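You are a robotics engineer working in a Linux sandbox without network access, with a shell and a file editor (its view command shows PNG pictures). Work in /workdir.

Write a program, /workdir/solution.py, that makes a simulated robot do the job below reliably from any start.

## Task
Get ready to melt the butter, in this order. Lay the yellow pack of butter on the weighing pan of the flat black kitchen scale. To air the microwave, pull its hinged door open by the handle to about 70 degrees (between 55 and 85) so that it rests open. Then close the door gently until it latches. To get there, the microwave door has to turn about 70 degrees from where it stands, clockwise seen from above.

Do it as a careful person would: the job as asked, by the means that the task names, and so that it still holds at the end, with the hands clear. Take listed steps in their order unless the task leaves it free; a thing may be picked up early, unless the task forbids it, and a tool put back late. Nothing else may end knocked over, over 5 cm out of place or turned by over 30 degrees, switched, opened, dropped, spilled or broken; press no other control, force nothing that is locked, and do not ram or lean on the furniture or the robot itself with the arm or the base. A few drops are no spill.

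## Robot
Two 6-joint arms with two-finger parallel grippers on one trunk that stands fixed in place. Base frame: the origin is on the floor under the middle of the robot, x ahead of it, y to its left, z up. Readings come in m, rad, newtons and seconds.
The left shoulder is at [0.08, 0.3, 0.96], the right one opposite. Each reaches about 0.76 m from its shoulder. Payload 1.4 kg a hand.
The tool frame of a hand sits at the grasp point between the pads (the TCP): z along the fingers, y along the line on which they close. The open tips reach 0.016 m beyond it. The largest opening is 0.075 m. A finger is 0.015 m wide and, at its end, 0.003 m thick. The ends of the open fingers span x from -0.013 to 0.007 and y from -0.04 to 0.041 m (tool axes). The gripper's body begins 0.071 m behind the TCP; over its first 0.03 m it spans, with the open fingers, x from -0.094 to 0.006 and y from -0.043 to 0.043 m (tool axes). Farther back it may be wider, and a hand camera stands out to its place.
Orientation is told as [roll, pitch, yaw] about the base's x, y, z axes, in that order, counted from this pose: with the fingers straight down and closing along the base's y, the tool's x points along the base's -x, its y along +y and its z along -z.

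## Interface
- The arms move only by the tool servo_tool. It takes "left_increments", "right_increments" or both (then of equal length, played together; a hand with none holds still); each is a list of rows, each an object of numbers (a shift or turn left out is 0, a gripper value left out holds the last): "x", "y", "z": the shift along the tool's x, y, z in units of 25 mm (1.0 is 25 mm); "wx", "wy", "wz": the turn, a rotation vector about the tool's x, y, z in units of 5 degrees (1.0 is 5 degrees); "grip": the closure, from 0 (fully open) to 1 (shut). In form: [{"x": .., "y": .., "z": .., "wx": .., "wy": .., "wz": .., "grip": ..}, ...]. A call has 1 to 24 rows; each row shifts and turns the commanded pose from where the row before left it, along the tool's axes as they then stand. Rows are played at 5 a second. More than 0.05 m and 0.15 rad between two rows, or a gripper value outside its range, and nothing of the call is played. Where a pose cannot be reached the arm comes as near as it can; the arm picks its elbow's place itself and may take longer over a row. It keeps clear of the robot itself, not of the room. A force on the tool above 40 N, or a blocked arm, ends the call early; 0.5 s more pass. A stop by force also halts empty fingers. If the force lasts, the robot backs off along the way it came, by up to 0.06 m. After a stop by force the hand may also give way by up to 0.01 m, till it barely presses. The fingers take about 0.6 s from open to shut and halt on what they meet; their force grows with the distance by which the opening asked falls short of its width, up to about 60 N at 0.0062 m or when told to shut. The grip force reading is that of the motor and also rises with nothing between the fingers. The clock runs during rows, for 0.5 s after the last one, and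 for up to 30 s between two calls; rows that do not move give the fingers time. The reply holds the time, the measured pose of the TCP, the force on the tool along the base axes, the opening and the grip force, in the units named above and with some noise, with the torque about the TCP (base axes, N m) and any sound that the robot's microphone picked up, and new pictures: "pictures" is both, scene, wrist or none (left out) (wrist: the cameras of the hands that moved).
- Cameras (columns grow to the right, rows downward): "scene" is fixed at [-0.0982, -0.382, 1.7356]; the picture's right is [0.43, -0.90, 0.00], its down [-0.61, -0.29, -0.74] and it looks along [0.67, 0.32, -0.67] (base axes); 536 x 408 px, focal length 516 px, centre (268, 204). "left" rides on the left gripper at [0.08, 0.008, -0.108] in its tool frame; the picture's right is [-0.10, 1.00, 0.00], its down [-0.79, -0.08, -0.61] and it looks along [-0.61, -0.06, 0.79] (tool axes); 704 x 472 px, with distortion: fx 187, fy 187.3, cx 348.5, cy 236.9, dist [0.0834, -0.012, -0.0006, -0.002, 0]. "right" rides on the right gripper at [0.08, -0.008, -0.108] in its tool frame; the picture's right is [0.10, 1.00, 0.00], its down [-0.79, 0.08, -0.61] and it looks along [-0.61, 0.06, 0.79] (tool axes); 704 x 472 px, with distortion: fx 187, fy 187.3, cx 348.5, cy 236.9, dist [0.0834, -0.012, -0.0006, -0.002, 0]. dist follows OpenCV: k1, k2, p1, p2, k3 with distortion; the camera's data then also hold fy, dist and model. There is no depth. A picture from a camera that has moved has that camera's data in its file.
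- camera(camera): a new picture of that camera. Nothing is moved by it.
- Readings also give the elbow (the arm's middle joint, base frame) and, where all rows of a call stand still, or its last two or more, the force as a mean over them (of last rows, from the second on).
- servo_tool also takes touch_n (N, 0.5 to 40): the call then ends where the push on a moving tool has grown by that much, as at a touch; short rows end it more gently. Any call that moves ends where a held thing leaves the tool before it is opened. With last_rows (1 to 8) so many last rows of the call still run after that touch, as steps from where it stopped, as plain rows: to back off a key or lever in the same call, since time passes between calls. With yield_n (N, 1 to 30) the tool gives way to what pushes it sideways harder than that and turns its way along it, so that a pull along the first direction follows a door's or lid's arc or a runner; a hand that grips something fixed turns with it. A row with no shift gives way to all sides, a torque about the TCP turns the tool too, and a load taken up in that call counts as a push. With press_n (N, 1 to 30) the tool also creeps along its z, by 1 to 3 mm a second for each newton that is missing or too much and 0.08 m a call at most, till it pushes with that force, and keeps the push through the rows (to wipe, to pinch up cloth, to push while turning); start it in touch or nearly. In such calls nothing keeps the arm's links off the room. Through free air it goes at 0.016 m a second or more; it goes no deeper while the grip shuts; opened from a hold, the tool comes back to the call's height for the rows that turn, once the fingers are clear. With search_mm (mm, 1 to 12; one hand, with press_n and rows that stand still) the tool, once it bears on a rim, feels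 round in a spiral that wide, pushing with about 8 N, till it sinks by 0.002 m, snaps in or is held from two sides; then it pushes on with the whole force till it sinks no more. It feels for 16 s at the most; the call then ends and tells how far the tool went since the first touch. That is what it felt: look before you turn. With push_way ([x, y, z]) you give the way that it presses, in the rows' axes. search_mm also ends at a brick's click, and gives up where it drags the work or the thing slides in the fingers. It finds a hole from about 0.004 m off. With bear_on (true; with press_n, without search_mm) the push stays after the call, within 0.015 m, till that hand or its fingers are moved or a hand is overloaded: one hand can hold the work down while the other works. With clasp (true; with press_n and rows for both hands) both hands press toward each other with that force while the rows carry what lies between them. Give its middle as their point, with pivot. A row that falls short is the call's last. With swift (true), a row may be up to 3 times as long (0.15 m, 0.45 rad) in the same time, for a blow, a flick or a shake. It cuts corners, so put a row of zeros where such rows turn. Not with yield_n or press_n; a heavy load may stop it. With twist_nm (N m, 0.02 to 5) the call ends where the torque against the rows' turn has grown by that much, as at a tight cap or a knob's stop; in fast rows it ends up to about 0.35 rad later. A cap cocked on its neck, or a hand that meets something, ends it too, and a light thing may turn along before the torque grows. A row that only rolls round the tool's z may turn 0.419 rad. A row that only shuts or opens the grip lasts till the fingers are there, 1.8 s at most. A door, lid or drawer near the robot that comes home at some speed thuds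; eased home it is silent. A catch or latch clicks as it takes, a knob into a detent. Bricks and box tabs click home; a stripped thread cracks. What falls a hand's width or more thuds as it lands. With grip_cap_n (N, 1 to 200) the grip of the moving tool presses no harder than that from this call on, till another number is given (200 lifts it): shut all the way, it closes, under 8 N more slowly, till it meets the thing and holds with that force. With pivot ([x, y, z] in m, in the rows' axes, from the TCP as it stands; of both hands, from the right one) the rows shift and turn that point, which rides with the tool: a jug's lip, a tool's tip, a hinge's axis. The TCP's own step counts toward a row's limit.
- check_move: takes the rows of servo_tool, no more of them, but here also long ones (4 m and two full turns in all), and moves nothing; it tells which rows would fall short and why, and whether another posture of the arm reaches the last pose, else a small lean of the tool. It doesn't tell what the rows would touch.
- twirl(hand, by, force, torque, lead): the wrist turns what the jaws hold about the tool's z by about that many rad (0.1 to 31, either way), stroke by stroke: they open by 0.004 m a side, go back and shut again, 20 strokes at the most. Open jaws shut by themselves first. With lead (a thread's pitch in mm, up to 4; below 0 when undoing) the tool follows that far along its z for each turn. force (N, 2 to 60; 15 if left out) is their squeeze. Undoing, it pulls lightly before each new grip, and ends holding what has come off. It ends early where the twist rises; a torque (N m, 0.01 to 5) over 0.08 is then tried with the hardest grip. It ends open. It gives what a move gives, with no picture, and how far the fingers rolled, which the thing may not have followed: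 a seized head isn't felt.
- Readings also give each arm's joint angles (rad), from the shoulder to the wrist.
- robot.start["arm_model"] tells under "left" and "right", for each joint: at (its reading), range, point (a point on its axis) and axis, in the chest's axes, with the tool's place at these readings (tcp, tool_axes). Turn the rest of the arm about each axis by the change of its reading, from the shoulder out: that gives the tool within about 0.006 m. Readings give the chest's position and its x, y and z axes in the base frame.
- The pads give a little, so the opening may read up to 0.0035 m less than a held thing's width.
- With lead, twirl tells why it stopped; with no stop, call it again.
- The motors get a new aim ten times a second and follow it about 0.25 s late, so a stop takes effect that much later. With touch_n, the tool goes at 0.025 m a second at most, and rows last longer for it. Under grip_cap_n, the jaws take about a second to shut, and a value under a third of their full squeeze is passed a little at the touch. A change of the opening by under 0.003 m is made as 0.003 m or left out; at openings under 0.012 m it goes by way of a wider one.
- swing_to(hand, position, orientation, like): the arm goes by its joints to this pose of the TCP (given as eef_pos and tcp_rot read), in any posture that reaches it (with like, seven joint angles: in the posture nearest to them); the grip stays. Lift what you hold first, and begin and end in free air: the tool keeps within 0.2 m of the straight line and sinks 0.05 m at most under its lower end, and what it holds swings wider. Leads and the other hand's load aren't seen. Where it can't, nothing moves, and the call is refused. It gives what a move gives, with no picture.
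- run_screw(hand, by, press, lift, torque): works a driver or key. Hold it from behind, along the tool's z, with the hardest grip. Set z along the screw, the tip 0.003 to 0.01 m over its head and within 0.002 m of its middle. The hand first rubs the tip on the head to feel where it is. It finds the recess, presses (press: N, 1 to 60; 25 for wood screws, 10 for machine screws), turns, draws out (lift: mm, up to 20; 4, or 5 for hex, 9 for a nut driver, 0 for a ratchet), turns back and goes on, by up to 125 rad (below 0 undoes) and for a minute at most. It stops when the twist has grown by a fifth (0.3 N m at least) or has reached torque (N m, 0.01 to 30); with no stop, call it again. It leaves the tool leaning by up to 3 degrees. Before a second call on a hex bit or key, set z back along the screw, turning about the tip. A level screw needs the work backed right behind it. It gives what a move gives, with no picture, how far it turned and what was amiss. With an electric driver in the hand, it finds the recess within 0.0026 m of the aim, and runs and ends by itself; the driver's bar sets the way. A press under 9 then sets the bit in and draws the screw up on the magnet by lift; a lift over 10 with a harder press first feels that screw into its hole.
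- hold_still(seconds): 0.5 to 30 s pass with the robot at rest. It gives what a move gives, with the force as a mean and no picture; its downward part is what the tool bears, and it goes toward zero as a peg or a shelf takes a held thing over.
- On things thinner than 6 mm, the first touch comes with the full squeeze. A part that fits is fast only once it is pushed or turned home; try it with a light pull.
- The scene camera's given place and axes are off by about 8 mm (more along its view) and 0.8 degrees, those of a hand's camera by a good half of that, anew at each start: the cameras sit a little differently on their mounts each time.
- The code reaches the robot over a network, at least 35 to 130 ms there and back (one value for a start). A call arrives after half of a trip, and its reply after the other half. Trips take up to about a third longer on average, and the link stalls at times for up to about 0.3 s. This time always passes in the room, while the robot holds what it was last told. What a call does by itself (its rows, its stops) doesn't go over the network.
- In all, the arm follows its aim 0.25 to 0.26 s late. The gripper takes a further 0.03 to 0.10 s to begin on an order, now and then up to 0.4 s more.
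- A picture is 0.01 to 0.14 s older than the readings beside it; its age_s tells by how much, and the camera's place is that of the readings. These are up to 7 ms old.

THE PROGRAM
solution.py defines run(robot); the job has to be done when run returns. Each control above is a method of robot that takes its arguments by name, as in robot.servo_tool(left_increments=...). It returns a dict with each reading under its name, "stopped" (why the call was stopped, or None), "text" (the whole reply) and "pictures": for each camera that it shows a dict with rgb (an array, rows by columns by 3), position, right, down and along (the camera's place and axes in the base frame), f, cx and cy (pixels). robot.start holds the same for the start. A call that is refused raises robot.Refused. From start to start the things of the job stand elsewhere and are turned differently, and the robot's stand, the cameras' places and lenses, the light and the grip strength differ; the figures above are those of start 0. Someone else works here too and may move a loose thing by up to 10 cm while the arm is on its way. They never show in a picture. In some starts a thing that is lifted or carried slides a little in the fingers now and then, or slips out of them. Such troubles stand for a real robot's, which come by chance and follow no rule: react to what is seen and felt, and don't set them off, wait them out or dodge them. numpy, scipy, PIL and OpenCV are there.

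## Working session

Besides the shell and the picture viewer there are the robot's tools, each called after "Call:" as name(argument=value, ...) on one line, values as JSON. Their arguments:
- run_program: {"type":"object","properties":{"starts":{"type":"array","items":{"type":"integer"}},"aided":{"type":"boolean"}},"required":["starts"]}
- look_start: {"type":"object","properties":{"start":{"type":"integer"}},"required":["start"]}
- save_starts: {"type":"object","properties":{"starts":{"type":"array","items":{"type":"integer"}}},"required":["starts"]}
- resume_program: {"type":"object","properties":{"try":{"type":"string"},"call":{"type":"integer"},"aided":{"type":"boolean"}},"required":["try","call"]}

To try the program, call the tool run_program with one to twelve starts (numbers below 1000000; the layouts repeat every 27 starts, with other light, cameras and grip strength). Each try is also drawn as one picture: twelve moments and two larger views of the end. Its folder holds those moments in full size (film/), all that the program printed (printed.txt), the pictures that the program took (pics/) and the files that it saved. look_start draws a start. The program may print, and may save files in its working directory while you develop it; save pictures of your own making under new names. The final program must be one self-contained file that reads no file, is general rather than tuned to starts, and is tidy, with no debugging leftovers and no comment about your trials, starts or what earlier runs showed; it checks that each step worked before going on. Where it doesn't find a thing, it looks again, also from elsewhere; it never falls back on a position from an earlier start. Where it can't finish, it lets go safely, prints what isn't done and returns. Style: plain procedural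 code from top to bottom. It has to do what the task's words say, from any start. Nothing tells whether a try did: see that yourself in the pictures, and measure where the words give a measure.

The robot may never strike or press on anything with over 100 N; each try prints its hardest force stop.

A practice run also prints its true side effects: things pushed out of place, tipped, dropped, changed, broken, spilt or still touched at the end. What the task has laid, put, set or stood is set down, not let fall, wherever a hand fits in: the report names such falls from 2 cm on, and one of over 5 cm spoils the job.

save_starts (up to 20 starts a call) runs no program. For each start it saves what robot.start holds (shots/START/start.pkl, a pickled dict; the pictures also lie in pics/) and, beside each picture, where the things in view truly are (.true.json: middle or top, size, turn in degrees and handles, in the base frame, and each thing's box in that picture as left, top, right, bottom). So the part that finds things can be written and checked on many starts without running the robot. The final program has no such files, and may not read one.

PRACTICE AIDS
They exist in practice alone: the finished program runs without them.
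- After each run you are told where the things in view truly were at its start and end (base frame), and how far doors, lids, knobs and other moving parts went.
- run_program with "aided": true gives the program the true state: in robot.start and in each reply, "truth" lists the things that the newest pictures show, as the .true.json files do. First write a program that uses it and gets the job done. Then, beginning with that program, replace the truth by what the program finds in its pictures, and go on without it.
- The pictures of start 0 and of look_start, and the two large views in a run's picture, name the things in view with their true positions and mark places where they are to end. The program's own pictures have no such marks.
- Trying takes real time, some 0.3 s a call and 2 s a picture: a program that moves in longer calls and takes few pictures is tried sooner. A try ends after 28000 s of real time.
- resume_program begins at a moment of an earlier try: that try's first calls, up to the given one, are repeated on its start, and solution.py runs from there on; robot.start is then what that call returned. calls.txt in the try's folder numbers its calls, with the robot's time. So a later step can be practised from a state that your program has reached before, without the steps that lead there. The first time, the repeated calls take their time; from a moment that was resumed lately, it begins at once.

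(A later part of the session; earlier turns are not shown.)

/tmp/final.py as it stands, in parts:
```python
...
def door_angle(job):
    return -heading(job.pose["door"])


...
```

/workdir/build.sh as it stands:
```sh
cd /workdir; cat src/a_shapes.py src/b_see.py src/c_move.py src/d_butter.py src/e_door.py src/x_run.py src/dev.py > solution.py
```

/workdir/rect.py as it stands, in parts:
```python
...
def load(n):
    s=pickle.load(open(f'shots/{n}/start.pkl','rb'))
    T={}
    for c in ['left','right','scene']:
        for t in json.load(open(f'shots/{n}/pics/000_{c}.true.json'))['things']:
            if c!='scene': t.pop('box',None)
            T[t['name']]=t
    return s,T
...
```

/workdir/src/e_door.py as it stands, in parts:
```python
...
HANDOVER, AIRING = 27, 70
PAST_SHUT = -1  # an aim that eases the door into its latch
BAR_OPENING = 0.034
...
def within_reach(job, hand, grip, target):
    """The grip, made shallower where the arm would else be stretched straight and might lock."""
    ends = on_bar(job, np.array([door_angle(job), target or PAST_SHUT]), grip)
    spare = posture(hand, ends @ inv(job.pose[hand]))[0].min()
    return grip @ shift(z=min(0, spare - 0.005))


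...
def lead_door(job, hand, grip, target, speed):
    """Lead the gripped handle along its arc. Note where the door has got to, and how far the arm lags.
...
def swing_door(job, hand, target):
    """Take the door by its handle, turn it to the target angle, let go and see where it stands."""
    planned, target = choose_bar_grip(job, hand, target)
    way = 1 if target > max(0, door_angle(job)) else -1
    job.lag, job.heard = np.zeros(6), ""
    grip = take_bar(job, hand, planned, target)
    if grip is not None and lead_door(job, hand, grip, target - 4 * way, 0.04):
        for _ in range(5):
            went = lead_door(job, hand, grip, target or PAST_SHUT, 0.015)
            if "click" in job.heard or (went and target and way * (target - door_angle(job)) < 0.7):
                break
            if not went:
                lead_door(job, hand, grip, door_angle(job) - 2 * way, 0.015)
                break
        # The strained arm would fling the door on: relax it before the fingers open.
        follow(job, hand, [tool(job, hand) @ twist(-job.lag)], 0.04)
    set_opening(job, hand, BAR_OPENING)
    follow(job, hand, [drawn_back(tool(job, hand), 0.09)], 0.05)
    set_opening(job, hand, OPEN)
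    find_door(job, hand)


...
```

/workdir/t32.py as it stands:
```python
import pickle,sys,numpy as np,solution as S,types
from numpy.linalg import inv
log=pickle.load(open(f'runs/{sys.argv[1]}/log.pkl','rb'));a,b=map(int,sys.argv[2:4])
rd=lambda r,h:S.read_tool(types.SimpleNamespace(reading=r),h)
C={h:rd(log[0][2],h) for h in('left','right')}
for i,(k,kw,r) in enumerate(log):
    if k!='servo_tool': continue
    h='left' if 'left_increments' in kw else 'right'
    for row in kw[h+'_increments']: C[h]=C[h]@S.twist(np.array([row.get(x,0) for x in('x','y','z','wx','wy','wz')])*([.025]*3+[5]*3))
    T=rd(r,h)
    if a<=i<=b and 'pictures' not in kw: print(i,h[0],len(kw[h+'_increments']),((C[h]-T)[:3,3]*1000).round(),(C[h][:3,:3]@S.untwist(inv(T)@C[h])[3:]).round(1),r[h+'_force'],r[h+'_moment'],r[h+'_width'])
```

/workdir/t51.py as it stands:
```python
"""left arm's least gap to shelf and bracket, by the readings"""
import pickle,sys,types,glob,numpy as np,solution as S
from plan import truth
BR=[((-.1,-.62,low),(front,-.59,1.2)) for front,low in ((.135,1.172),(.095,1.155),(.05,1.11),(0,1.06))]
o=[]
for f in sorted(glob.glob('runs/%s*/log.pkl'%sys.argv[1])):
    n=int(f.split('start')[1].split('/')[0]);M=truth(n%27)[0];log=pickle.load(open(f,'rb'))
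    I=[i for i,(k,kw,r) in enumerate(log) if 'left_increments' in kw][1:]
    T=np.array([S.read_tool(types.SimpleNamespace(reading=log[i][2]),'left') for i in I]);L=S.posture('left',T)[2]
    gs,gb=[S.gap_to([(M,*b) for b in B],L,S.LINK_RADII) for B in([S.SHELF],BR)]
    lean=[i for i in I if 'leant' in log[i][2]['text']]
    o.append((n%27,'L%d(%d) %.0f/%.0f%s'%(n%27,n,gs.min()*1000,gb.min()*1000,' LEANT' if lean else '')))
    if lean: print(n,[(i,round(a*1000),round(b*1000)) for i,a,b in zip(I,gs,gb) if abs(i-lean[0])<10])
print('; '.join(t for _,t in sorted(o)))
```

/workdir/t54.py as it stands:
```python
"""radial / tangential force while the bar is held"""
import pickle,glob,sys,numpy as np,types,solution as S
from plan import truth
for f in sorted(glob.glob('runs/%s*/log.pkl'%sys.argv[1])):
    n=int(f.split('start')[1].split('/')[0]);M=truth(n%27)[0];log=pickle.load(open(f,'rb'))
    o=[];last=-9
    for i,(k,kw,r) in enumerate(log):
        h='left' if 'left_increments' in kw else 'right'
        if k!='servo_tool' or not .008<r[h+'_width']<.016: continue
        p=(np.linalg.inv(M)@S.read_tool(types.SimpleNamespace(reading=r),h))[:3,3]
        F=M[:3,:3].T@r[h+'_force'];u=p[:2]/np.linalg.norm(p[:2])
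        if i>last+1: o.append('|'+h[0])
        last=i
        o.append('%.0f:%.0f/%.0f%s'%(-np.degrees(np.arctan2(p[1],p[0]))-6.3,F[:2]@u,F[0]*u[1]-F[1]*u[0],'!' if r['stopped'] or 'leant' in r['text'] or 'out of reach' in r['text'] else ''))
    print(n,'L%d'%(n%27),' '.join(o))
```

Call:
run_program(starts=[171,184,173,170,163,166,175,183])

```text
start 171: the program ran to its end; ended at 241 s after 111 calls; force stops 0; side effects: none; picture: runs/020_start171/film.png
truly, at the start (base frame, m): butter pack middle [0.631, -0.257, 0.93], turned -176.0 degrees; kitchen scale pan top [0.544, -0.544, 0.928], turned -135.0 degrees; microwave door middle [0.822, -0.219, 1.061], turned to 0.0 degrees (shut 0.0, open 100.0); oven temperature dial middle [0.505, -0.222, 0.816], turned to -0.0 degrees (shut 0.0, open 260.0); kitchen scale tare button middle [0.432, -0.51, 0.929], slid to -0.0 (shut 0.0, open 0.002); kitchen scale middle [0.532, -0.532, 0.919], turned -135.0 degrees; microwave start button middle [0.622, -0.396, 0.959], slid to -0.0 (shut 0.0, open 0.002); microwave stop button middle [0.653, -0.365, 0.959], slid to -0.0 (shut 0.0, open 0.002); microwave time dial middle [0.631, -0.374, 1.067], turned to -0.0 degrees (shut 0.0, open 330.0)
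truly, at the end (base frame, m): butter pack middle [0.546, -0.547, 0.948], turned -179.0 degrees; kitchen scale pan top [0.544, -0.544, 0.928], turned -135.0 degrees; microwave door middle [0.822, -0.219, 1.061], turned to -0.0 degrees (shut 0.0, open 100.0); kitchen scale tare button middle [0.432, -0.51, 0.929], slid to -0.0 (shut 0.0, open 0.002); microwave time dial middle [0.631, -0.374, 1.067], turned to -0.0 degrees (shut 0.0, open 330.0); microwave start button middle [0.622, -0.396, 0.959], slid to -0.0 (shut 0.0, open 0.002); microwave stop button middle [0.653, -0.365, 0.959], slid to -0.0 (shut 0.0, open 0.002); kitchen scale middle [0.532, -0.532, 0.919], turned -135.0 degrees; oven temperature dial middle [0.505, -0.222, 0.816], turned to -0.0 degrees (shut 0.0, open 260.0)
truly, parts that move: microwave door turns from 0 (shut) to 100 (open) degrees: 0 at the start, 0 to 59.5 on the way, -0 at the end; oven temperature dial turns from 0 (shut) to 260 (open) degrees: -0 at the start, -0 to -0 on the way, -0 at the end; kitchen scale tare button slides from 0 (shut) to 2 (open) mm: -0 at the start, -0 to -0 on the way, -0 at the end; microwave start button slides from 0 (shut) to 2 (open) mm: -0 at the start, -0 to -0 on the way, -0 at the end; microwave stop button slides from 0 (shut) to 2 (open) mm: -0 at the start, -0 to -0 on the way, -0 at the end; microwave time dial turns from 0 (shut) to 330 (open) degrees: -0 at the start, -0 to -0 on the way, -0 at the end; microwave turntable turns from 0 (shut) to 90 (open) degrees: 0 at the start, 0 to 0 on the way, 0 at the end; oven mode dial turns from 0 (shut) to 270 (open) degrees: 0 at the start, 0 to 0 on the way, 0 at the end
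Done: the butter is on the scale, and the microwave is aired and latched.

start 184: the program ran to its end; ended at 240 s after 105 calls; force stops 0; side effects: none; picture: runs/020_start184/film.png
truly, at the start (base frame, m): butter pack middle [0.568, -0.231, 0.93], turned -161.0 degrees; kitchen scale pan top [0.694, -0.412, 0.928], turned -135.0 degrees; microwave door middle [0.963, -0.078, 1.061], turned to 0.0 degrees (shut 0.0, open 100.0); kitchen scale tare button middle [0.582, -0.377, 0.929], slid to -0.0 (shut 0.0, open 0.002); kitchen scale middle [0.682, -0.399, 0.919], turned -135.0 degrees; oven temperature dial middle [0.647, -0.081, 0.816], turned to -0.0 degrees (shut 0.0, open 260.0)
truly, at the end (base frame, m): butter pack middle [0.701, -0.414, 0.948], turned -177.0 degrees; kitchen scale pan top [0.694, -0.412, 0.928], turned -135.0 degrees; microwave door middle [0.963, -0.078, 1.061], turned to -0.0 degrees (shut 0.0, open 100.0); kitchen scale tare button middle [0.582, -0.377, 0.929], slid to -0.0 (shut 0.0, open 0.002); kitchen scale middle [0.682, -0.399, 0.919], turned -135.0 degrees; microwave time dial middle [0.772, -0.233, 1.067], turned to -0.0 degrees (shut 0.0, open 330.0); microwave start button middle [0.763, -0.255, 0.959], slid to -0.0 (shut 0.0, open 0.002)
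truly, parts that move: microwave door turns from 0 (shut) to 100 (open) degrees: 0 at the start, 0 to 69.8 on the way, -0 at the end; kitchen scale tare button slides from 0 (shut) to 2 (open) mm: -0 at the start, -0 to -0 on the way, -0 at the end; oven temperature dial turns from 0 (shut) to 260 (open) degrees: -0 at the start, -0 to -0 on the way, -0 at the end; microwave time dial turns from 0 (shut) to 330 (open) degrees: -0 at the start, -0 to -0 on the way, -0 at the end; microwave start button slides from 0 (shut) to 2 (open) mm: -0 at the start, -0 to -0 on the way, -0 at the end; microwave stop button slides from 0 (shut) to 2 (open) mm: -0 at the start, -0 to -0 on the way, -0 at the end; microwave turntable turns from 0 (shut) to 90 (open) degrees: 0 at the start, 0 to 0 on the way, 0 at the end; oven mode dial turns from 0 (shut) to 270 (open) degrees: 0 at the start, 0 to 0 on the way, 0 at the end
Done: the butter is on the scale, and the microwave is aired and latched.

start 173: the program ran to its end; ended at 262 s after 119 calls; force stops 1, the hardest at 40 N; side effects: none; picture: runs/020_start173/film.png
truly, at the start (base frame, m): butter pack middle [0.544, -0.25, 0.93], turned -143.0 degrees; kitchen scale pan top [0.634, -0.421, 0.928], turned -135.0 degrees; microwave door middle [0.963, -0.078, 1.061], turned to 0.0 degrees (shut 0.0, open 100.0); kitchen scale middle [0.621, -0.409, 0.919], turned -135.0 degrees; oven temperature dial middle [0.647, -0.081, 0.816], turned to -0.0 degrees (shut 0.0, open 260.0)
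truly, at the end (base frame, m): butter pack middle [0.632, -0.422, 0.948], turned -148.0 degrees; kitchen scale pan top [0.634, -0.421, 0.928], turned -135.0 degrees; microwave door middle [0.963, -0.078, 1.061], turned to -0.0 degrees (shut 0.0, open 100.0); kitchen scale tare button middle [0.521, -0.387, 0.929], slid to -0.0 (shut 0.0, open 0.002); kitchen scale middle [0.621, -0.409, 0.919], turned -135.0 degrees; microwave time dial middle [0.772, -0.233, 1.067], turned to -0.0 degrees (shut 0.0, open 330.0); microwave start button middle [0.763, -0.255, 0.959], slid to -0.0 (shut 0.0, open 0.002); microwave stop button middle [0.794, -0.224, 0.959], slid to -0.0 (shut 0.0, open 0.002)
truly, parts that move: microwave door turns from 0 (shut) to 100 (open) degrees: 0 at the start, 0 to 68.7 on the way, -0 at the end; oven temperature dial turns from 0 (shut) to 260 (open) degrees: -0 at the start, -0 to -0 on the way, -0 at the end; microwave time dial turns from 0 (shut) to 330 (open) degrees: -0 at the start, -0 to -0 on the way, -0 at the end; microwave start button slides from 0 (shut) to 2 (open) mm: -0 at the start, -0 to -0 on the way, -0 at the end; microwave stop button slides from 0 (shut) to 2 (open) mm: -0 at the start, -0 to -0 on the way, -0 at the end; kitchen scale tare button slides from 0 (shut) to 2 (open) mm: -0 at the start, -0 to -0 on the way, -0 at the end; tap spout turns from 0 (shut) to 60 (open) degrees: 0 at the start, 0 to 0 on the way, 0 at the end; microwave turntable turns from 0 (shut) to 90 (open) degrees: 0 at the start, 0 to 0 on the way, 0 at the end
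Done: the butter is on the scale, and the microwave is aired and latched.

start 170: the program ran to its end; ended at 254 s after 108 calls; force stops 0; side effects: none; picture: runs/020_start170/film.png
truly, at the start (base frame, m): butter pack middle [0.629, -0.158, 0.93], turned 36.0 degrees; kitchen scale pan top [0.554, -0.501, 0.928], turned -135.0 degrees; microwave door middle [0.822, -0.219, 1.061], turned to 0.0 degrees (shut 0.0, open 100.0); kitchen scale tare button middle [0.441, -0.467, 0.929], slid to -0.0 (shut 0.0, open 0.002); oven temperature dial middle [0.505, -0.222, 0.816], turned to -0.0 degrees (shut 0.0, open 260.0); kitchen scale middle [0.541, -0.489, 0.919], turned -135.0 degrees; microwave start button middle [0.622, -0.396, 0.959], slid to -0.0 (shut 0.0, open 0.002); microwave stop button middle [0.653, -0.365, 0.959], slid to -0.0 (shut 0.0, open 0.002); microwave time dial middle [0.631, -0.374, 1.067], turned to -0.0 degrees (shut 0.0, open 330.0); pepper mill middle [0.351, 0.379, 1.3], turned -45.0 degrees
truly, at the end (base frame, m): butter pack middle [0.554, -0.505, 0.948], turned 15.0 degrees; kitchen scale pan top [0.554, -0.501, 0.928], turned -135.0 degrees; microwave door middle [0.822, -0.219, 1.061], turned to -0.0 degrees (shut 0.0, open 100.0); kitchen scale tare button middle [0.441, -0.467, 0.929], slid to -0.0 (shut 0.0, open 0.002); microwave time dial middle [0.631, -0.374, 1.067], turned to -0.0 degrees (shut 0.0, open 330.0); microwave start button middle [0.622, -0.396, 0.959], slid to -0.0 (shut 0.0, open 0.002); kitchen scale middle [0.541, -0.489, 0.919], turned -135.0 degrees; microwave stop button middle [0.653, -0.365, 0.959], slid to -0.0 (shut 0.0, open 0.002); oven temperature dial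 middle [0.505, -0.222, 0.816], turned to -0.0 degrees (shut 0.0, open 260.0); pepper mill middle [0.351, 0.379, 1.3], turned -45.0 degrees
truly, parts that move: microwave door turns from 0 (shut) to 100 (open) degrees: 0 at the start, 0 to 61 on the way, -0 at the end; kitchen scale tare button slides from 0 (shut) to 2 (open) mm: -0 at the start, -0 to -0 on the way, -0 at the end; oven temperature dial turns from 0 (shut) to 260 (open) degrees: -0 at the start, -0 to -0 on the way, -0 at the end; microwave start button slides from 0 (shut) to 2 (open) mm: -0 at the start, -0 to -0 on the way, -0 at the end; microwave stop button slides from 0 (shut) to 2 (open) mm: -0 at the start, -0 to -0 on the way, -0 at the end; microwave time dial turns from 0 (shut) to 330 (open) degrees: -0 at the start, -0 to -0 on the way, -0 at the end; oven mode dial turns from 0 (shut) to 270 (open) degrees: 0 at the start, 0 to 0 on the way, 0 at the end; microwave turntable turns from 0 (shut) to 90 (open) degrees: 0 at the start, 0 to 0 on the way, 0 at the end
Done: the butter is on the scale, and the microwave is aired and latched.

start 163: the program ran to its end; ended at 238 s after 104 calls; force stops 0; side effects: none; picture: runs/020_start163/film.png
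truly, at the start (base frame, m): butter pack middle [0.495, -0.352, 0.93], turned -58.0 degrees; kitchen scale pan top [0.465, -0.519, 0.928], turned -135.0 degrees; microwave door middle [0.786, -0.184, 1.061], turned to 0.0 degrees (shut 0.0, open 100.0); kitchen scale tare button middle [0.353, -0.484, 0.929], slid to -0.0 (shut 0.0, open 0.002); kitchen scale middle [0.453, -0.506, 0.919], turned -135.0 degrees; oven mode dial middle [0.71, 0.053, 0.816], turned to 0.0 degrees (shut 0.0, open 270.0); oven temperature dial middle [0.47, -0.187, 0.816], turned to -0.0 degrees (shut 0.0, open 260.0); oven door middle [0.611, -0.088, 0.53], turned to -0.0 degrees (shut 0.0, open 88.0); microwave start button middle [0.586, -0.361, 0.959], slid to -0.0 (shut 0.0, open 0.002); microwave time dial middle [0.595, -0.339, 1.067], turned to -0.0 degrees (shut 0.0, open 330.0)
truly, at the end (base frame, m): butter pack middle [0.468, -0.522, 0.948], turned -61.0 degrees; kitchen scale pan top [0.465, -0.519, 0.928], turned -135.0 degrees; microwave door middle [0.786, -0.184, 1.061], turned to -0.0 degrees (shut 0.0, open 100.0); microwave time dial middle [0.595, -0.339, 1.067], turned to -0.0 degrees (shut 0.0, open 330.0); kitchen scale tare button middle [0.353, -0.484, 0.929], slid to -0.0 (shut 0.0, open 0.002); microwave start button middle [0.586, -0.361, 0.959], slid to -0.0 (shut 0.0, open 0.002); kitchen scale middle [0.453, -0.506, 0.919], turned -135.0 degrees; microwave stop button middle [0.617, -0.33, 0.959], slid to -0.0 (shut 0.0, open 0.002); oven temperature dial middle [0.47, -0.187, 0.816], turned to -0.0 degrees (shut 0.0, open 260.0)
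truly, parts that move: microwave door turns from 0 (shut) to 100 (open) degrees: 0 at the start, 0 to 61.9 on the way, -0 at the end; kitchen scale tare button slides from 0 (shut) to 2 (open) mm: -0 at the start, -0 to -0 on the way, -0 at the end; oven mode dial turns from 0 (shut) to 270 (open) degrees: 0 at the start, 0 to 0 on the way, 0 at the end; oven temperature dial turns from 0 (shut) to 260 (open) degrees: -0 at the start, -0 to -0 on the way, -0 at the end; oven door turns from 0 (shut) to 88 (open) degrees: -0 at the start, -0 to -0 on the way, -0 at the end; microwave start button slides from 0 (shut) to 2 (open) mm: -0 at the start, -0 to -0 on the way, -0 at the end; microwave time dial turns from 0 (shut) to 330 (open) degrees: -0 at the start, -0 to -0 on the way, -0 at the end; microwave stop button slides from 0 (shut) to 2 (open) mm: -0 at the start, -0 to -0 on the way, -0 at the end
Done: the butter is on the scale, and the microwave is aired and latched.

start 166: the program ran to its end; ended at 241 s after 106 calls; force stops 0; side effects: none; picture: runs/020_start166/film.png
truly, at the start (base frame, m): butter pack middle [0.554, -0.214, 0.93], turned -58.0 degrees; kitchen scale pan top [0.499, -0.485, 0.928], turned -135.0 degrees; microwave door middle [0.822, -0.148, 1.061], turned to 0.0 degrees (shut 0.0, open 100.0); kitchen scale tare button middle [0.387, -0.45, 0.929], slid to -0.0 (shut 0.0, open 0.002); oven temperature dial middle [0.505, -0.152, 0.816], turned to -0.0 degrees (shut 0.0, open 260.0); kitchen scale middle [0.486, -0.472, 0.919], turned -135.0 degrees; microwave start button middle [0.622, -0.325, 0.959], slid to -0.0 (shut 0.0, open 0.002); microwave stop button middle [0.653, -0.294, 0.959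], slid to -0.0 (shut 0.0, open 0.002); microwave time dial middle [0.631, -0.303, 1.067], turned to -0.0 degrees (shut 0.0, open 330.0); white vinegar bottle middle [0.425, 0.404, 1.326], turned -45.0 degrees
truly, at the end (base frame, m): butter pack middle [0.501, -0.488, 0.948], turned -44.0 degrees; kitchen scale pan top [0.499, -0.485, 0.928], turned -135.0 degrees; microwave door middle [0.822, -0.148, 1.061], turned to -0.0 degrees (shut 0.0, open 100.0); kitchen scale tare button middle [0.387, -0.45, 0.929], slid to -0.0 (shut 0.0, open 0.002); kitchen scale middle [0.486, -0.472, 0.919], turned -135.0 degrees; microwave time dial middle [0.631, -0.303, 1.067], turned to -0.0 degrees (shut 0.0, open 330.0); microwave start button middle [0.622, -0.325, 0.959], slid to -0.0 (shut 0.0, open 0.002); microwave stop button middle [0.653, -0.294, 0.959], slid to -0.0 (shut 0.0, open 0.002); oven temperature dial middle [0.505, -0.152, 0.816], turned to -0.0 degrees (shut 0.0, open 260.0)
truly, parts that move: microwave door turns from 0 (shut) to 100 (open) degrees: 0 at the start, 0 to 65.7 on the way, -0 at the end; kitchen scale tare button slides from 0 (shut) to 2 (open) mm: -0 at the start, -0 to -0 on the way, -0 at the end; oven temperature dial turns from 0 (shut) to 260 (open) degrees: -0 at the start, -0 to -0 on the way, -0 at the end; microwave start button slides from 0 (shut) to 2 (open) mm: -0 at the start, -0 to -0 on the way, -0 at the end; microwave stop button slides from 0 (shut) to 2 (open) mm: -0 at the start, -0 to -0 on the way, -0 at the end; microwave time dial turns from 0 (shut) to 330 (open) degrees: -0 at the start, -0 to -0 on the way, -0 at the end; oven mode dial turns from 0 (shut) to 270 (open) degrees: 0 at the start, 0 to 0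 on the way, 0 at the end; microwave turntable turns from 0 (shut) to 90 (open) degrees: 0 at the start, 0 to 0 on the way, 0 at the end
Done: the butter is on the scale, and the microwave is aired and latched.

start 175: the program ran to its end; ended at 246 s after 103 calls; force stops 0; side effects: none; picture: runs/020_start175/film.png
truly, at the start (base frame, m): butter pack middle [0.592, -0.274, 0.93], turned -54.0 degrees; kitchen scale pan top [0.516, -0.516, 0.928], turned -135.0 degrees; microwave door middle [0.786, -0.184, 1.061], turned to 0.0 degrees (shut 0.0, open 100.0); oven temperature dial middle [0.47, -0.187, 0.816], turned to -0.0 degrees (shut 0.0, open 260.0); kitchen scale tare button middle [0.404, -0.482, 0.929], slid to -0.0 (shut 0.0, open 0.002); microwave start button middle [0.586, -0.361, 0.959], slid to -0.0 (shut 0.0, open 0.002); kitchen scale middle [0.503, -0.503, 0.919], turned -135.0 degrees; microwave stop button middle [0.617, -0.33, 0.959], slid to -0.0 (shut 0.0, open 0.002); microwave time dial middle [0.595, -0.339, 1.067], turned to -0.0 degrees (shut 0.0, open 330.0)
truly, at the end (base frame, m): butter pack middle [0.518, -0.517, 0.948], turned -60.0 degrees; kitchen scale pan top [0.516, -0.516, 0.928], turned -135.0 degrees; microwave door middle [0.786, -0.184, 1.061], turned to -0.0 degrees (shut 0.0, open 100.0); microwave time dial middle [0.595, -0.339, 1.067], turned to -0.0 degrees (shut 0.0, open 330.0); kitchen scale tare button middle [0.404, -0.482, 0.929], slid to -0.0 (shut 0.0, open 0.002); microwave start button middle [0.586, -0.361, 0.959], slid to -0.0 (shut 0.0, open 0.002); microwave stop button middle [0.617, -0.33, 0.959], slid to -0.0 (shut 0.0, open 0.002); kitchen scale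 middle [0.503, -0.503, 0.919], turned -135.0 degrees; oven temperature dial middle [0.47, -0.187, 0.816], turned to -0.0 degrees (shut 0.0, open 260.0)
truly, parts that move: microwave door turns from 0 (shut) to 100 (open) degrees: 0 at the start, 0 to 64.1 on the way, -0 at the end; oven temperature dial turns from 0 (shut) to 260 (open) degrees: -0 at the start, -0 to -0 on the way, -0 at the end; kitchen scale tare button slides from 0 (shut) to 2 (open) mm: -0 at the start, -0 to -0 on the way, -0 at the end; microwave start button slides from 0 (shut) to 2 (open) mm: -0 at the start, -0 to -0 on the way, -0 at the end; microwave stop button slides from 0 (shut) to 2 (open) mm: -0 at the start, -0 to -0 on the way, -0 at the end; microwave time dial turns from 0 (shut) to 330 (open) degrees: -0 at the start, -0 to -0 on the way, -0 at the end; oven mode dial turns from 0 (shut) to 270 (open) degrees: 0 at the start, 0 to 0 on the way, 0 at the end; microwave turntable turns from 0 (shut) to 90 (open) degrees: 0 at the start, 0 to 0 on the way, 0 at the end
Done: the butter is on the scale, and the microwave is aired and latched.

start 183: the program ran to its end; ended at 237 s after 100 calls; force stops 0; side effects: none; picture: runs/020_start183/film.png
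truly, at the start (base frame, m): butter pack middle [0.586, -0.211, 0.93], turned 35.0 degrees; kitchen scale pan top [0.503, -0.482, 0.928], turned -135.0 degrees; microwave door middle [0.822, -0.148, 1.061], turned to 0.0 degrees (shut 0.0, open 100.0); kitchen scale tare button middle [0.39, -0.447, 0.929], slid to -0.0 (shut 0.0, open 0.002); oven temperature dial middle [0.505, -0.152, 0.816], turned to -0.0 degrees (shut 0.0, open 260.0); kitchen scale middle [0.49, -0.469, 0.919], turned -135.0 degrees; microwave start button middle [0.622, -0.325, 0.959], slid to -0.0 (shut 0.0, open 0.002); microwave stop button middle [0.653, -0.294, 0.959], slid to -0.0 (shut 0.0, open 0.002); microwave time dial middle [0.631, -0.303, 1.067], turned to -0.0 degrees (shut 0.0, open 330.0); pepper mill middle [0.351, 0.45, 1.3], turned -45.0 degrees; white vinegar bottle middle [0.425, 0.404, 1.326], turned -45.0 degrees
truly, at the end (base frame, m): butter pack middle [0.502, -0.486, 0.948], turned 30.0 degrees; kitchen scale pan top [0.503, -0.482, 0.928], turned -135.0 degrees; microwave door middle [0.822, -0.148, 1.061], turned to -0.0 degrees (shut 0.0, open 100.0); kitchen scale tare button middle [0.39, -0.447, 0.929], slid to -0.0 (shut 0.0, open 0.002); kitchen scale middle [0.49, -0.469, 0.919], turned -135.0 degrees; microwave time dial middle [0.631, -0.303, 1.067], turned to -0.0 degrees (shut 0.0, open 330.0); microwave start button middle [0.622, -0.325, 0.959], slid to -0.0 (shut 0.0, open 0.002); microwave stop button middle [0.653, -0.294, 0.959], slid to -0.0 (shut 0.0, open 0.002); oven temperature dial middle [0.505, -0.152, 0.816], turned to -0.0 degrees (shut 0.0, open 260.0)
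truly, parts that move: microwave door turns from 0 (shut) to 100 (open) degrees: 0 at the start, 0 to 67.7 on the way, -0 at the end; kitchen scale tare button slides from 0 (shut) to 2 (open) mm: -0 at the start, -0 to -0 on the way, -0 at the end; oven temperature dial turns from 0 (shut) to 260 (open) degrees: -0 at the start, -0 to -0 on the way, -0 at the end; microwave start button slides from 0 (shut) to 2 (open) mm: -0 at the start, -0 to -0 on the way, -0 at the end; microwave stop button slides from 0 (shut) to 2 (open) mm: -0 at the start, -0 to -0 on the way, -0 at the end; microwave time dial turns from 0 (shut) to 330 (open) degrees: -0 at the start, -0 to -0 on the way, -0 at the end; microwave turntable turns from 0 (shut) to 90 (open) degrees: 0 at the start, 0 to 0 on the way, 0 at the end; oven mode dial turns from 0 (shut) to 270 (open) degrees: 0 at the start, 0 to 0 on the way, 0 at the end
Done: the butter is on the scale, and the microwave is aired and latched.
```

```bash
cd /workdir; python3 t54.py 020; python3 t51.py 020; grep -n -i "stopped\|leant\|out of reach\|thud" runs/020_start*/dbg.txt | cut -c1-330
```

```text
163 L1 |r 1:3/2 22:2/-3 27:1/-3 27:0/-0 |l 26:2/1 54:-7/-2 57:-6/-1 62:-9/-1 61:1/-0 |l 61:3/1 33:5/4 31:6/5 26:5/7 26:0/1 |r 28:4/-1 5:6/3 1:11/6 1:8/4
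166 L4 |r -1:5/3 21:5/-3 25:5/-5 26:-1/-2 26:2/-1 |l 27:4/4 52:2/-2 61:0/-2 67:1/-3 66:2/-1 |l 66:6/-2 36:6/4 31:6/5 26:5/7 26:3/3 |r 27:0/1 3:6/3 -2:11/7 -2:8/4
170 L8 |r 0:1/2 22:4/-3 27:3/-2 27:-9/3 |l 27:3/3 54:-3/-2 60:-8/-1 60:5/-0 |l 60:4/-1 32:6/8 27:5/7 27:2/3 |r 27:5/-2 5:4/3 -0:12/8 -0:5/4
171 L9 |r -0:5/4 23:-2/-2 27:4/-4 26:3/-1 |l 26:0/-1 55:-14/-3 58:-19/-3 58:-1/-1 |l 58:7/1 30:7/6 27:6/8 27:4/5 |r 28:2/-1 4:12/5 -1:11/7 -1:8/4
173 L11 |r 0:5/3 20:-1/-1 28:16/-6 27:8/-2 |l 28:6/4 53:6/-3 59:11/-4 69:7/-7 68:-14/8 |l 68:7/-3 40:13/4 32:15/8 27:9/7 27:1/1 |r 27:5/-2 5:16/6 0:4/2! 0:5/3
175 L13 |r -0:3/3 22:2/-3 27:-0/-2 26:4/-3 |l 27:4/3 53:-3/-2 58:-3/-2 64:-6/-2 64:0/-1 |l 63:5/0 36:7/7 31:6/6 27:6/6 27:1/3 |r 27:4/-1 4:7/3 -1:10/7 -1:9/5
183 L21 |r -2:7/4 20:7/-3 25:8/-6 26:8/-6 26:-7/3 |l 27:3/5 52:-1/-2 61:8/-3 67:5/-3 67:-3/2 |l 66:5/-1 39:8/5 32:5/5 27:5/7 27:2/2 |r 26:2/-1 2:7/2 -2:11/7 -2:9/4
184 L22 |r -0:-0/1 20:5/-2 27:2/-3 27:-7/2 |l 26:3/3 53:7/-3 63:13/-8 70:8/-6 69:-11/7 |l 69:7/-4 41:13/3 31:10/5 27:10/8 27:6/3 |r 27:0/-1 5:10/4 -0:14/8 -0:5/4
L1(163) 13/59; L4(166) 5/24; L8(170) 16/58; L9(171) 21/75; L11(173) 26/18; L13(175) 5/37; L21(183) 5/23; L22(184) 26/17
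runs/020_start173/dbg.txt:191:  #111 t247.4 right 12rows [ 0.8103 -0.1554  1.0589] F [-4.4, -1.0, -0.8] w 0.0116 41.9 stopped in row 12 (right hand): the force on the tool passed its limit at 40 N (the readings are from after the stop); the commanded pose is now the measured one heard: click stopped in row 12 (right hand): the f
```

```bash
cd /workdir; sed -n 172,200p runs/020_start173/dbg.txt | cut -c1-230; python3 t32.py 020_start173 106 112; python3 - <<'E'
import pickle,numpy as np
log=pickle.load(open('runs/020_start173/log.pkl','rb'))
for i in (109,110,111,112): print(i,log[i][2]['left_joint angles'] and log[i][2]['right_joint angles'],log[i][2]['right_force'])
print(np.array([[r[k] for k in 'xyz'] for r in log[111][1]['right_increments']]).sum(0)*25)
E
```

```text
     settle off [ 4.2  0.3  0.2 -0.2  0.4  0. ]
  #100 t229.4 right 1rows [ 0.6953 -0.0102  1.0593] F [0.8, -0.3, -2.3] w 0.0352 0.0 
     settled True 0.003 [ 3.6  0.3 -0.2  0.1  0.4  0. ]
  #101 fit right ok 82/94 chi 0 0.7s microwave [1.0825 0.0606 0.0003] -134.9 door 26.9 right err [-0.5 -4.1 -5.2] [-0.3  0.6 -0.5] mount [-1.3 -0.1 -0. ]
  #102 t232.1 right 3rows [ 0.695  -0.0102  1.0597] F [-1.1, 0.4, -2.0] w 0.0352 0.0 
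  #103 t233.7 right 5rows [ 0.7342 -0.0075  1.0876] F [-14.9, -8.3, -0.7] w 0.0352 0.0 
     settle off [-23.3   0.2   0.8   0.4  -1.9   0.4]
  #104 t234.9 right 3rows [ 0.7388 -0.0087  1.0694] F [-5.6, -3.9, 0.7] w 0.0352 0.0 
     settle off [-4.8 -1.6  1.4  0.1 -0.2 -0.3]
  #105 t235.7 right 1rows [ 0.7386 -0.0077  1.0677] F [0.6, 0.4, 1.5] w 0.0352 0.1 
     settle off [-3.1 -0.6  1.  -0.1 -0.2  0.1]
  #106 t236.4 right 1rows [ 0.7381 -0.0069  1.0604] F [1.8, 0.8, 1.9] w 0.0352 0.1 
     settle off [ 3.9  0.3 -0.9 -0.2  0.2 -0. ]
  #107 t237.2 right 1rows [ 0.7383 -0.0073  1.0603] F [-2.6, -1.8, 0.2] w 0.0352 0.2 
     settle off [ 4.  -0.1 -0.8 -0.1  0.3 -0.1]
  #108 t238.2 right 1rows [ 0.7385 -0.0077  1.0591] F [-3.3, -1.4, 1.2] w 0.0352 0.0 
     settled True 0.003 [ 5.2 -0.6 -0.9 -0.1  0.6 -0.2]
  #109 t239.9 right 3rows [ 0.7379 -0.0065  1.0591] F [-4.2, -2.5, 0.0] w 0.0116 41.3 
  #110 t244.5 right 20rows [ 0.792  -0.1315  1.0583] F [-16.6, -3.3, 0.1] w 0.0116 41.6 
  #111 t247.4 right 12rows [ 0.8103 -0.1554  1.0589] F [-4.4, -1.0, -0.8] w 0.0116 41.9 stopped in row 12 (right hand): the force on the tool passed its limit at 40 N (the readings are from after the stop); the commanded pose is n
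  #112 t248.2 right 1rows [ 0.8103 -0.1554  1.0589] F [-5.4, -1.1, 0.3] w 0.0116 42.1 
  #113 t250.0 right 3rows [ 0.8103 -0.155   1.0589] F [-0.4, -0.4, -0.6] w 0.0336 0.0 
  #114 t252.3 right 9rows [ 0.7271 -0.1689  1.0491] F [8.5, 2.0, -0.5] w 0.0336 0.0 
  #115 t254.6 right 3rows [ 0.7275 -0.1701  1.0477] F [-0.1, -0.4, 0.5] w 0.0752 0.1 
  #116 fit right ok 53/54 chi 0 0.3s right err [-0.5 -4.1 -5.2] [-0.3  0.6 -0.5] mount [-1.7 -0.3 -0.1] 
  #116 fit right ok 115/121 chi 0 0.6s microwave [1.0825 0.0606 0.0003] -134.9 door -0.0 right err [ 0.1 -4.2 -4.9] [-0.3 -0.1 -0.3] mount [-1.3 -0.1 -0. ]
  #117 t260.5 right 18rows [ 0.3801 -0.3211  1.0852] F [-3.3, 0.9, -4.9] w 0.0752 0.0 
     settle off [ 2.5  4.8 -0.7 -0.  -0.8  0.5]
  #118 t261.3 right 1rows [ 0.381  -0.3264  1.0891] F [-3.1, 1.7, -2.3] w 0.0752 0.1 
106 r 1 [  1.   1. -12.] [-0.2  0.8  0.2] [1.8, 0.8, 1.9] [-0.06, 0.04, -0.02] 0.0352
107 r 1 [ 1.  1. -8.] [-0.1  0.5  0.1] [-2.6, -1.8, 0.2] [0.01, 0.02, 0.03] 0.0352
108 r 1 [ 1.  2. -2.] [ 0.2 -0.   0. ] [-3.3, -1.4, 1.2] [-0.03, 0.08, -0.03] 0.0352
109 r 3 [ 1.  1. -2.] [ 0.1 -0.1 -0.1] [-4.2, -2.5, 0.0] [0.04, 0.03, 0.02] 0.0116
110 r 20 [ 2. -2. -2.] [ 0.2 -0.2 -0.1] [-16.6, -3.3, 0.1] [0.0, -0.09, 0.04] 0.0116
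111 r 12 [ 3. -4. -2.] [ 0.3 -0.3 -0.7] [-4.4, -1.0, -0.8] [0.03, -0.21, 0.12] 0.0116
112 r 1 [ 3. -4. -2.] [ 0.3 -0.3 -0.7] [-5.4, -1.1, 0.3] [0.02, -0.16, 0.15] 0.0116
109 [0.492, 1.087, 0.0, 0.852, -0.595, 1.936, -0.075] [-4.2, -2.5, 0.0]
110 [0.257, 1.115, 0.0, 0.792, -0.546, 1.702, -0.021] [-16.6, -3.3, 0.1]
111 [0.206, 1.222, 0.0, 0.579, -0.438, 1.642, -0.01] [-4.4, -1.0, -0.8]
112 [0.206, 1.222, 0.0, 0.579, -0.438, 1.642, -0.01] [-5.4, -1.1, 0.3]
[  3.25671426 -28.82083409  16.30629681]
```

```bash
cd /workdir; python3 - <<'E'
p='src/e_door.py';s=open(p).read()
s=s.replace('PAST_SHUT = -1  # an aim that eases the door into its latch','NUDGE = 0.5  # the steps by which the door is eased into its latch')
s=s.replace('np.array([door_angle(job), target or PAST_SHUT])','np.array([door_angle(job), target or -NUDGE])')
s=s.replace('lead_door(job, hand, grip, target or PAST_SHUT, 0.015)','lead_door(job, hand, grip, target or min(0, door_angle(job)) - NUDGE, 0.015)')
open(p,'w').write(s)
E
grep -n PAST_SHUT src/*; sh build.sh; python3 kinsim.py 1 0 11
```

```text
11 Done th 68 calls 66 find_mir 39/21 travelr 22/39 take_bur 13/94 carry 24/16 set_butr 11/18 swing_dr 10/8 travell 30/83 swing_dl 10/14 22s
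```

Call:
run_program(starts=[200,211,227,238,198,213])

```text
start 200: the program ran to its end; ended at 259 s after 115 calls; force stops 0; side effects: none; picture: runs/021_start200/film.png
truly, at the start (base frame, m): butter pack middle [0.544, -0.25, 0.93], turned -143.0 degrees; kitchen scale pan top [0.634, -0.421, 0.928], turned -135.0 degrees; microwave door middle [0.963, -0.078, 1.061], turned to 0.0 degrees (shut 0.0, open 100.0); kitchen scale tare button middle [0.521, -0.387, 0.929], slid to -0.0 (shut 0.0, open 0.002); kitchen scale middle [0.621, -0.409, 0.919], turned -135.0 degrees; oven temperature dial middle [0.647, -0.081, 0.816], turned to -0.0 degrees (shut 0.0, open 260.0)
truly, at the end (base frame, m): butter pack middle [0.64, -0.423, 0.948], turned -164.0 degrees; kitchen scale pan top [0.634, -0.421, 0.928], turned -135.0 degrees; microwave door middle [0.963, -0.078, 1.061], turned to -0.0 degrees (shut 0.0, open 100.0); kitchen scale tare button middle [0.521, -0.387, 0.929], slid to -0.0 (shut 0.0, open 0.002); kitchen scale middle [0.621, -0.409, 0.919], turned -135.0 degrees; microwave time dial middle [0.772, -0.233, 1.067], turned to -0.0 degrees (shut 0.0, open 330.0); microwave start button middle [0.763, -0.255, 0.959], slid to -0.0 (shut 0.0, open 0.002); microwave stop button middle [0.794, -0.224, 0.959], slid to -0.0 (shut 0.0, open 0.002)
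truly, parts that move: microwave door turns from 0 (shut) to 100 (open) degrees: 0 at the start, 0 to 69.9 on the way, -0 at the end; kitchen scale tare button slides from 0 (shut) to 2 (open) mm: -0 at the start, -0 to -0 on the way, -0 at the end; oven temperature dial turns from 0 (shut) to 260 (open) degrees: -0 at the start, -0 to -0 on the way, -0 at the end; microwave time dial turns from 0 (shut) to 330 (open) degrees: -0 at the start, -0 to -0 on the way, -0 at the end; microwave start button slides from 0 (shut) to 2 (open) mm: -0 at the start, -0 to -0 on the way, -0 at the end; microwave stop button slides from 0 (shut) to 2 (open) mm: -0 at the start, -0 to -0 on the way, -0 at the end; tap spout turns from 0 (shut) to 60 (open) degrees: 0 at the start, 0 to 0 on the way, 0 at the end; microwave turntable turns from 0 (shut) to 90 (open) degrees: 0 at the start, 0 to 0 on the way, 0 at the end
Done: the butter is on the scale, and the microwave is aired and latched.

start 211: the program ran to its end; ended at 250 s after 117 calls; force stops 0; side effects: none; picture: runs/021_start211/film.png
truly, at the start (base frame, m): butter pack middle [0.568, -0.231, 0.93], turned -161.0 degrees; kitchen scale pan top [0.694, -0.412, 0.928], turned -135.0 degrees; microwave door middle [0.963, -0.078, 1.061], turned to 0.0 degrees (shut 0.0, open 100.0); kitchen scale tare button middle [0.582, -0.377, 0.929], slid to -0.0 (shut 0.0, open 0.002); kitchen scale middle [0.682, -0.399, 0.919], turned -135.0 degrees; oven temperature dial middle [0.647, -0.081, 0.816], turned to -0.0 degrees (shut 0.0, open 260.0)
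truly, at the end (base frame, m): butter pack middle [0.699, -0.412, 0.948], turned -178.0 degrees; kitchen scale pan top [0.694, -0.412, 0.928], turned -135.0 degrees; microwave door middle [0.963, -0.078, 1.061], turned to -0.0 degrees (shut 0.0, open 100.0); kitchen scale tare button middle [0.582, -0.377, 0.929], slid to -0.0 (shut 0.0, open 0.002); kitchen scale middle [0.682, -0.399, 0.919], turned -135.0 degrees; microwave time dial middle [0.772, -0.233, 1.067], turned to -0.0 degrees (shut 0.0, open 330.0); microwave start button middle [0.763, -0.255, 0.959], slid to -0.0 (shut 0.0, open 0.002)
truly, parts that move: microwave door turns from 0 (shut) to 100 (open) degrees: 0 at the start, 0 to 69.4 on the way, -0 at the end; kitchen scale tare button slides from 0 (shut) to 2 (open) mm: -0 at the start, -0 to -0 on the way, -0 at the end; oven temperature dial turns from 0 (shut) to 260 (open) degrees: -0 at the start, -0 to -0 on the way, -0 at the end; microwave time dial turns from 0 (shut) to 330 (open) degrees: -0 at the start, -0 to -0 on the way, -0 at the end; microwave start button slides from 0 (shut) to 2 (open) mm: -0 at the start, -0 to -0 on the way, -0 at the end; microwave stop button slides from 0 (shut) to 2 (open) mm: -0 at the start, -0 to -0 on the way, -0 at the end
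Done: the butter is on the scale, and the microwave is aired and latched.

start 227: the program ran to its end; ended at 251 s after 105 calls; force stops 0; side effects: none; picture: runs/021_start227/film.png
truly, at the start (base frame, m): butter pack middle [0.544, -0.25, 0.93], turned -143.0 degrees; kitchen scale pan top [0.634, -0.421, 0.928], turned -135.0 degrees; microwave door middle [0.963, -0.078, 1.061], turned to 0.0 degrees (shut 0.0, open 100.0); kitchen scale middle [0.621, -0.409, 0.919], turned -135.0 degrees; oven temperature dial middle [0.647, -0.081, 0.816], turned to -0.0 degrees (shut 0.0, open 260.0)
truly, at the end (base frame, m): butter pack middle [0.637, -0.425, 0.948], turned -164.0 degrees; kitchen scale pan top [0.634, -0.421, 0.928], turned -135.0 degrees; microwave door middle [0.963, -0.078, 1.061], turned to -0.0 degrees (shut 0.0, open 100.0); kitchen scale tare button middle [0.521, -0.387, 0.929], slid to -0.0 (shut 0.0, open 0.002); kitchen scale middle [0.621, -0.409, 0.919], turned -135.0 degrees; microwave time dial middle [0.772, -0.233, 1.067], turned to -0.0 degrees (shut 0.0, open 330.0); microwave start button middle [0.763, -0.255, 0.959], slid to -0.0 (shut 0.0, open 0.002); microwave stop button middle [0.794, -0.224, 0.959], slid to -0.0 (shut 0.0, open 0.002)
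truly, parts that move: microwave door turns from 0 (shut) to 100 (open) degrees: 0 at the start, 0 to 69.8 on the way, -0 at the end; oven temperature dial turns from 0 (shut) to 260 (open) degrees: -0 at the start, -0 to -0 on the way, -0 at the end; microwave time dial turns from 0 (shut) to 330 (open) degrees: -0 at the start, -0 to -0 on the way, -0 at the end; microwave start button slides from 0 (shut) to 2 (open) mm: -0 at the start, -0 to -0 on the way, -0 at the end; microwave stop button slides from 0 (shut) to 2 (open) mm: -0 at the start, -0 to -0 on the way, -0 at the end; kitchen scale tare button slides from 0 (shut) to 2 (open) mm: -0 at the start, -0 to -0 on the way, -0 at the end; tap spout turns from 0 (shut) to 60 (open) degrees: 0 at the start, 0 to 0 on the way, 0 at the end; microwave turntable turns from 0 (shut) to 90 (open) degrees: 0 at the start, 0 to 0 on the way, 0 at the end
Done: the butter is on the scale, and the microwave is aired and latched.

start 238: the program ran to its end; ended at 247 s after 111 calls; force stops 0; side effects: none; picture: runs/021_start238/film.png
truly, at the start (base frame, m): butter pack middle [0.568, -0.231, 0.93], turned -161.0 degrees; kitchen scale pan top [0.694, -0.412, 0.928], turned -135.0 degrees; microwave door middle [0.963, -0.078, 1.061], turned to 0.0 degrees (shut 0.0, open 100.0); kitchen scale tare button middle [0.582, -0.377, 0.929], slid to -0.0 (shut 0.0, open 0.002); kitchen scale middle [0.682, -0.399, 0.919], turned -135.0 degrees; oven temperature dial middle [0.647, -0.081, 0.816], turned to -0.0 degrees (shut 0.0, open 260.0)
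truly, at the end (base frame, m): butter pack middle [0.689, -0.406, 0.948], turned -179.0 degrees; microwave door middle [0.963, -0.078, 1.061], turned to -0.0 degrees (shut 0.0, open 100.0); kitchen scale tare button middle [0.582, -0.377, 0.929], slid to -0.0 (shut 0.0, open 0.002); kitchen scale middle [0.682, -0.399, 0.919], turned -135.0 degrees; microwave time dial middle [0.772, -0.233, 1.067], turned to -0.0 degrees (shut 0.0, open 330.0); microwave start button middle [0.763, -0.255, 0.959], slid to -0.0 (shut 0.0, open 0.002)
truly, parts that move: microwave door turns from 0 (shut) to 100 (open) degrees: 0 at the start, 0 to 67.2 on the way, -0 at the end; kitchen scale tare button slides from 0 (shut) to 2 (open) mm: -0 at the start, -0 to -0 on the way, -0 at the end; oven temperature dial turns from 0 (shut) to 260 (open) degrees: -0 at the start, -0 to -0 on the way, -0 at the end; microwave time dial turns from 0 (shut) to 330 (open) degrees: -0 at the start, -0 to -0 on the way, -0 at the end; microwave start button slides from 0 (shut) to 2 (open) mm: -0 at the start, -0 to -0 on the way, -0 at the end; microwave stop button slides from 0 (shut) to 2 (open) mm: -0 at the start, -0 to -0 on the way, -0 at the end; microwave turntable turns from 0 (shut) to 90 (open) degrees: 0 at the start, 0 to 0 on the way, 0 at the end; oven mode dial turns from 0 (shut) to 270 (open) degrees: 0 at the start, 0 to 0 on the way, 0 at the end
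Done: the butter is on the scale, and the microwave is aired and latched.

start 198: the program ran to its end; ended at 247 s after 108 calls; force stops 0; side effects: none; picture: runs/021_start198/film.png
truly, at the start (base frame, m): butter pack middle [0.631, -0.257, 0.93], turned -176.0 degrees; kitchen scale pan top [0.544, -0.544, 0.928], turned -135.0 degrees; microwave door middle [0.822, -0.219, 1.061], turned to 0.0 degrees (shut 0.0, open 100.0); oven temperature dial middle [0.505, -0.222, 0.816], turned to -0.0 degrees (shut 0.0, open 260.0); kitchen scale tare button middle [0.432, -0.51, 0.929], slid to -0.0 (shut 0.0, open 0.002); kitchen scale middle [0.532, -0.532, 0.919], turned -135.0 degrees; microwave start button middle [0.622, -0.396, 0.959], slid to -0.0 (shut 0.0, open 0.002); microwave stop button middle [0.653, -0.365, 0.959], slid to -0.0 (shut 0.0, open 0.002); microwave time dial middle [0.631, -0.374, 1.067], turned to -0.0 degrees (shut 0.0, open 330.0)
truly, at the end (base frame, m): butter pack middle [0.551, -0.548, 0.948], turned -179.0 degrees; kitchen scale pan top [0.544, -0.544, 0.928], turned -135.0 degrees; microwave door middle [0.822, -0.219, 1.061], turned to -0.0 degrees (shut 0.0, open 100.0); kitchen scale tare button middle [0.432, -0.51, 0.929], slid to -0.0 (shut 0.0, open 0.002); microwave time dial middle [0.631, -0.374, 1.067], turned to -0.0 degrees (shut 0.0, open 330.0); microwave start button middle [0.622, -0.396, 0.959], slid to -0.0 (shut 0.0, open 0.002); microwave stop button middle [0.653, -0.365, 0.959], slid to -0.0 (shut 0.0, open 0.002); kitchen scale middle [0.532, -0.532, 0.919], turned -135.0 degrees; oven temperature dial middle [0.505, -0.222, 0.816], turned to -0.0 degrees (shut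 0.0, open 260.0)
truly, parts that move: microwave door turns from 0 (shut) to 100 (open) degrees: 0 at the start, 0 to 59.9 on the way, -0 at the end; oven temperature dial turns from 0 (shut) to 260 (open) degrees: -0 at the start, -0 to -0 on the way, -0 at the end; kitchen scale tare button slides from 0 (shut) to 2 (open) mm: -0 at the start, -0 to -0 on the way, -0 at the end; microwave start button slides from 0 (shut) to 2 (open) mm: -0 at the start, -0 to -0 on the way, -0 at the end; microwave stop button slides from 0 (shut) to 2 (open) mm: -0 at the start, -0 to -0 on the way, -0 at the end; microwave time dial turns from 0 (shut) to 330 (open) degrees: -0 at the start, -0 to -0 on the way, -0 at the end; microwave turntable turns from 0 (shut) to 90 (open) degrees: 0 at the start, 0 to 0 on the way, 0 at the end; oven mode dial turns from 0 (shut) to 270 (open) degrees: 0 at the start, 0 to 0 on the way, 0 at the end
Done: the butter is on the scale, and the microwave is aired and latched.

start 213: the program ran to its end; ended at 323 s after 132 calls; force stops 0; side effects: none; picture: runs/021_start213/film.png
truly, at the start (base frame, m): butter pack middle [0.634, -0.261, 0.93], turned -141.0 degrees; kitchen scale pan top [0.569, -0.415, 0.928], turned -135.0 degrees; microwave door middle [0.893, -0.078, 1.061], turned to 0.0 degrees (shut 0.0, open 100.0); kitchen scale tare button middle [0.457, -0.38, 0.929], slid to -0.0 (shut 0.0, open 0.002); kitchen scale middle [0.556, -0.402, 0.919], turned -135.0 degrees; oven temperature dial middle [0.576, -0.081, 0.816], turned to -0.0 degrees (shut 0.0, open 260.0); microwave start button middle [0.692, -0.255, 0.959], slid to -0.0 (shut 0.0, open 0.002); microwave stop button middle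 [0.724, -0.224, 0.959], slid to -0.0 (shut 0.0, open 0.002); microwave time dial middle [0.702, -0.233, 1.067], turned to -0.0 degrees (shut 0.0, open 330.0)
truly, at the end (base frame, m): butter pack middle [0.566, -0.411, 0.948], turned -150.0 degrees; kitchen scale pan top [0.569, -0.415, 0.928], turned -135.0 degrees; microwave door middle [0.893, -0.078, 1.061], turned to -0.0 degrees (shut 0.0, open 100.0); kitchen scale tare button middle [0.457, -0.38, 0.929], slid to -0.0 (shut 0.0, open 0.002); kitchen scale middle [0.556, -0.402, 0.919], turned -135.0 degrees; microwave time dial middle [0.702, -0.233, 1.067], turned to -0.0 degrees (shut 0.0, open 330.0); microwave start button middle [0.692, -0.255, 0.959], slid to -0.0 (shut 0.0, open 0.002); microwave stop button middle [0.724, -0.224, 0.959], slid to -0.0 (shut 0.0, open 0.002); oven temperature dial middle [0.576, -0.081, 0.816], turned to -0.0 degrees (shut 0.0, open 260.0)
truly, parts that move: microwave door turns from 0 (shut) to 100 (open) degrees: 0 at the start, 0 to 70.1 on the way, -0 at the end; kitchen scale tare button slides from 0 (shut) to 2 (open) mm: -0 at the start, -0 to -0 on the way, -0 at the end; oven temperature dial turns from 0 (shut) to 260 (open) degrees: -0 at the start, -0 to -0 on the way, -0 at the end; microwave start button slides from 0 (shut) to 2 (open) mm: -0 at the start, -0 to -0 on the way, -0 at the end; microwave stop button slides from 0 (shut) to 2 (open) mm: -0 at the start, -0 to -0 on the way, -0 at the end; microwave time dial turns from 0 (shut) to 330 (open) degrees: -0 at the start, -0 to -0 on the way, -0 at the end; microwave turntable turns from 0 (shut) to 90 (open) degrees: 0 at the start, 0 to 0 on the way, 0 at the end; tap spout turns from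 0 (shut) to 60 (open) degrees: 0 at the start, 0 to 0 on the way, 0 at the end
Done: the butter is on the scale, and the microwave is aired and latched.
```

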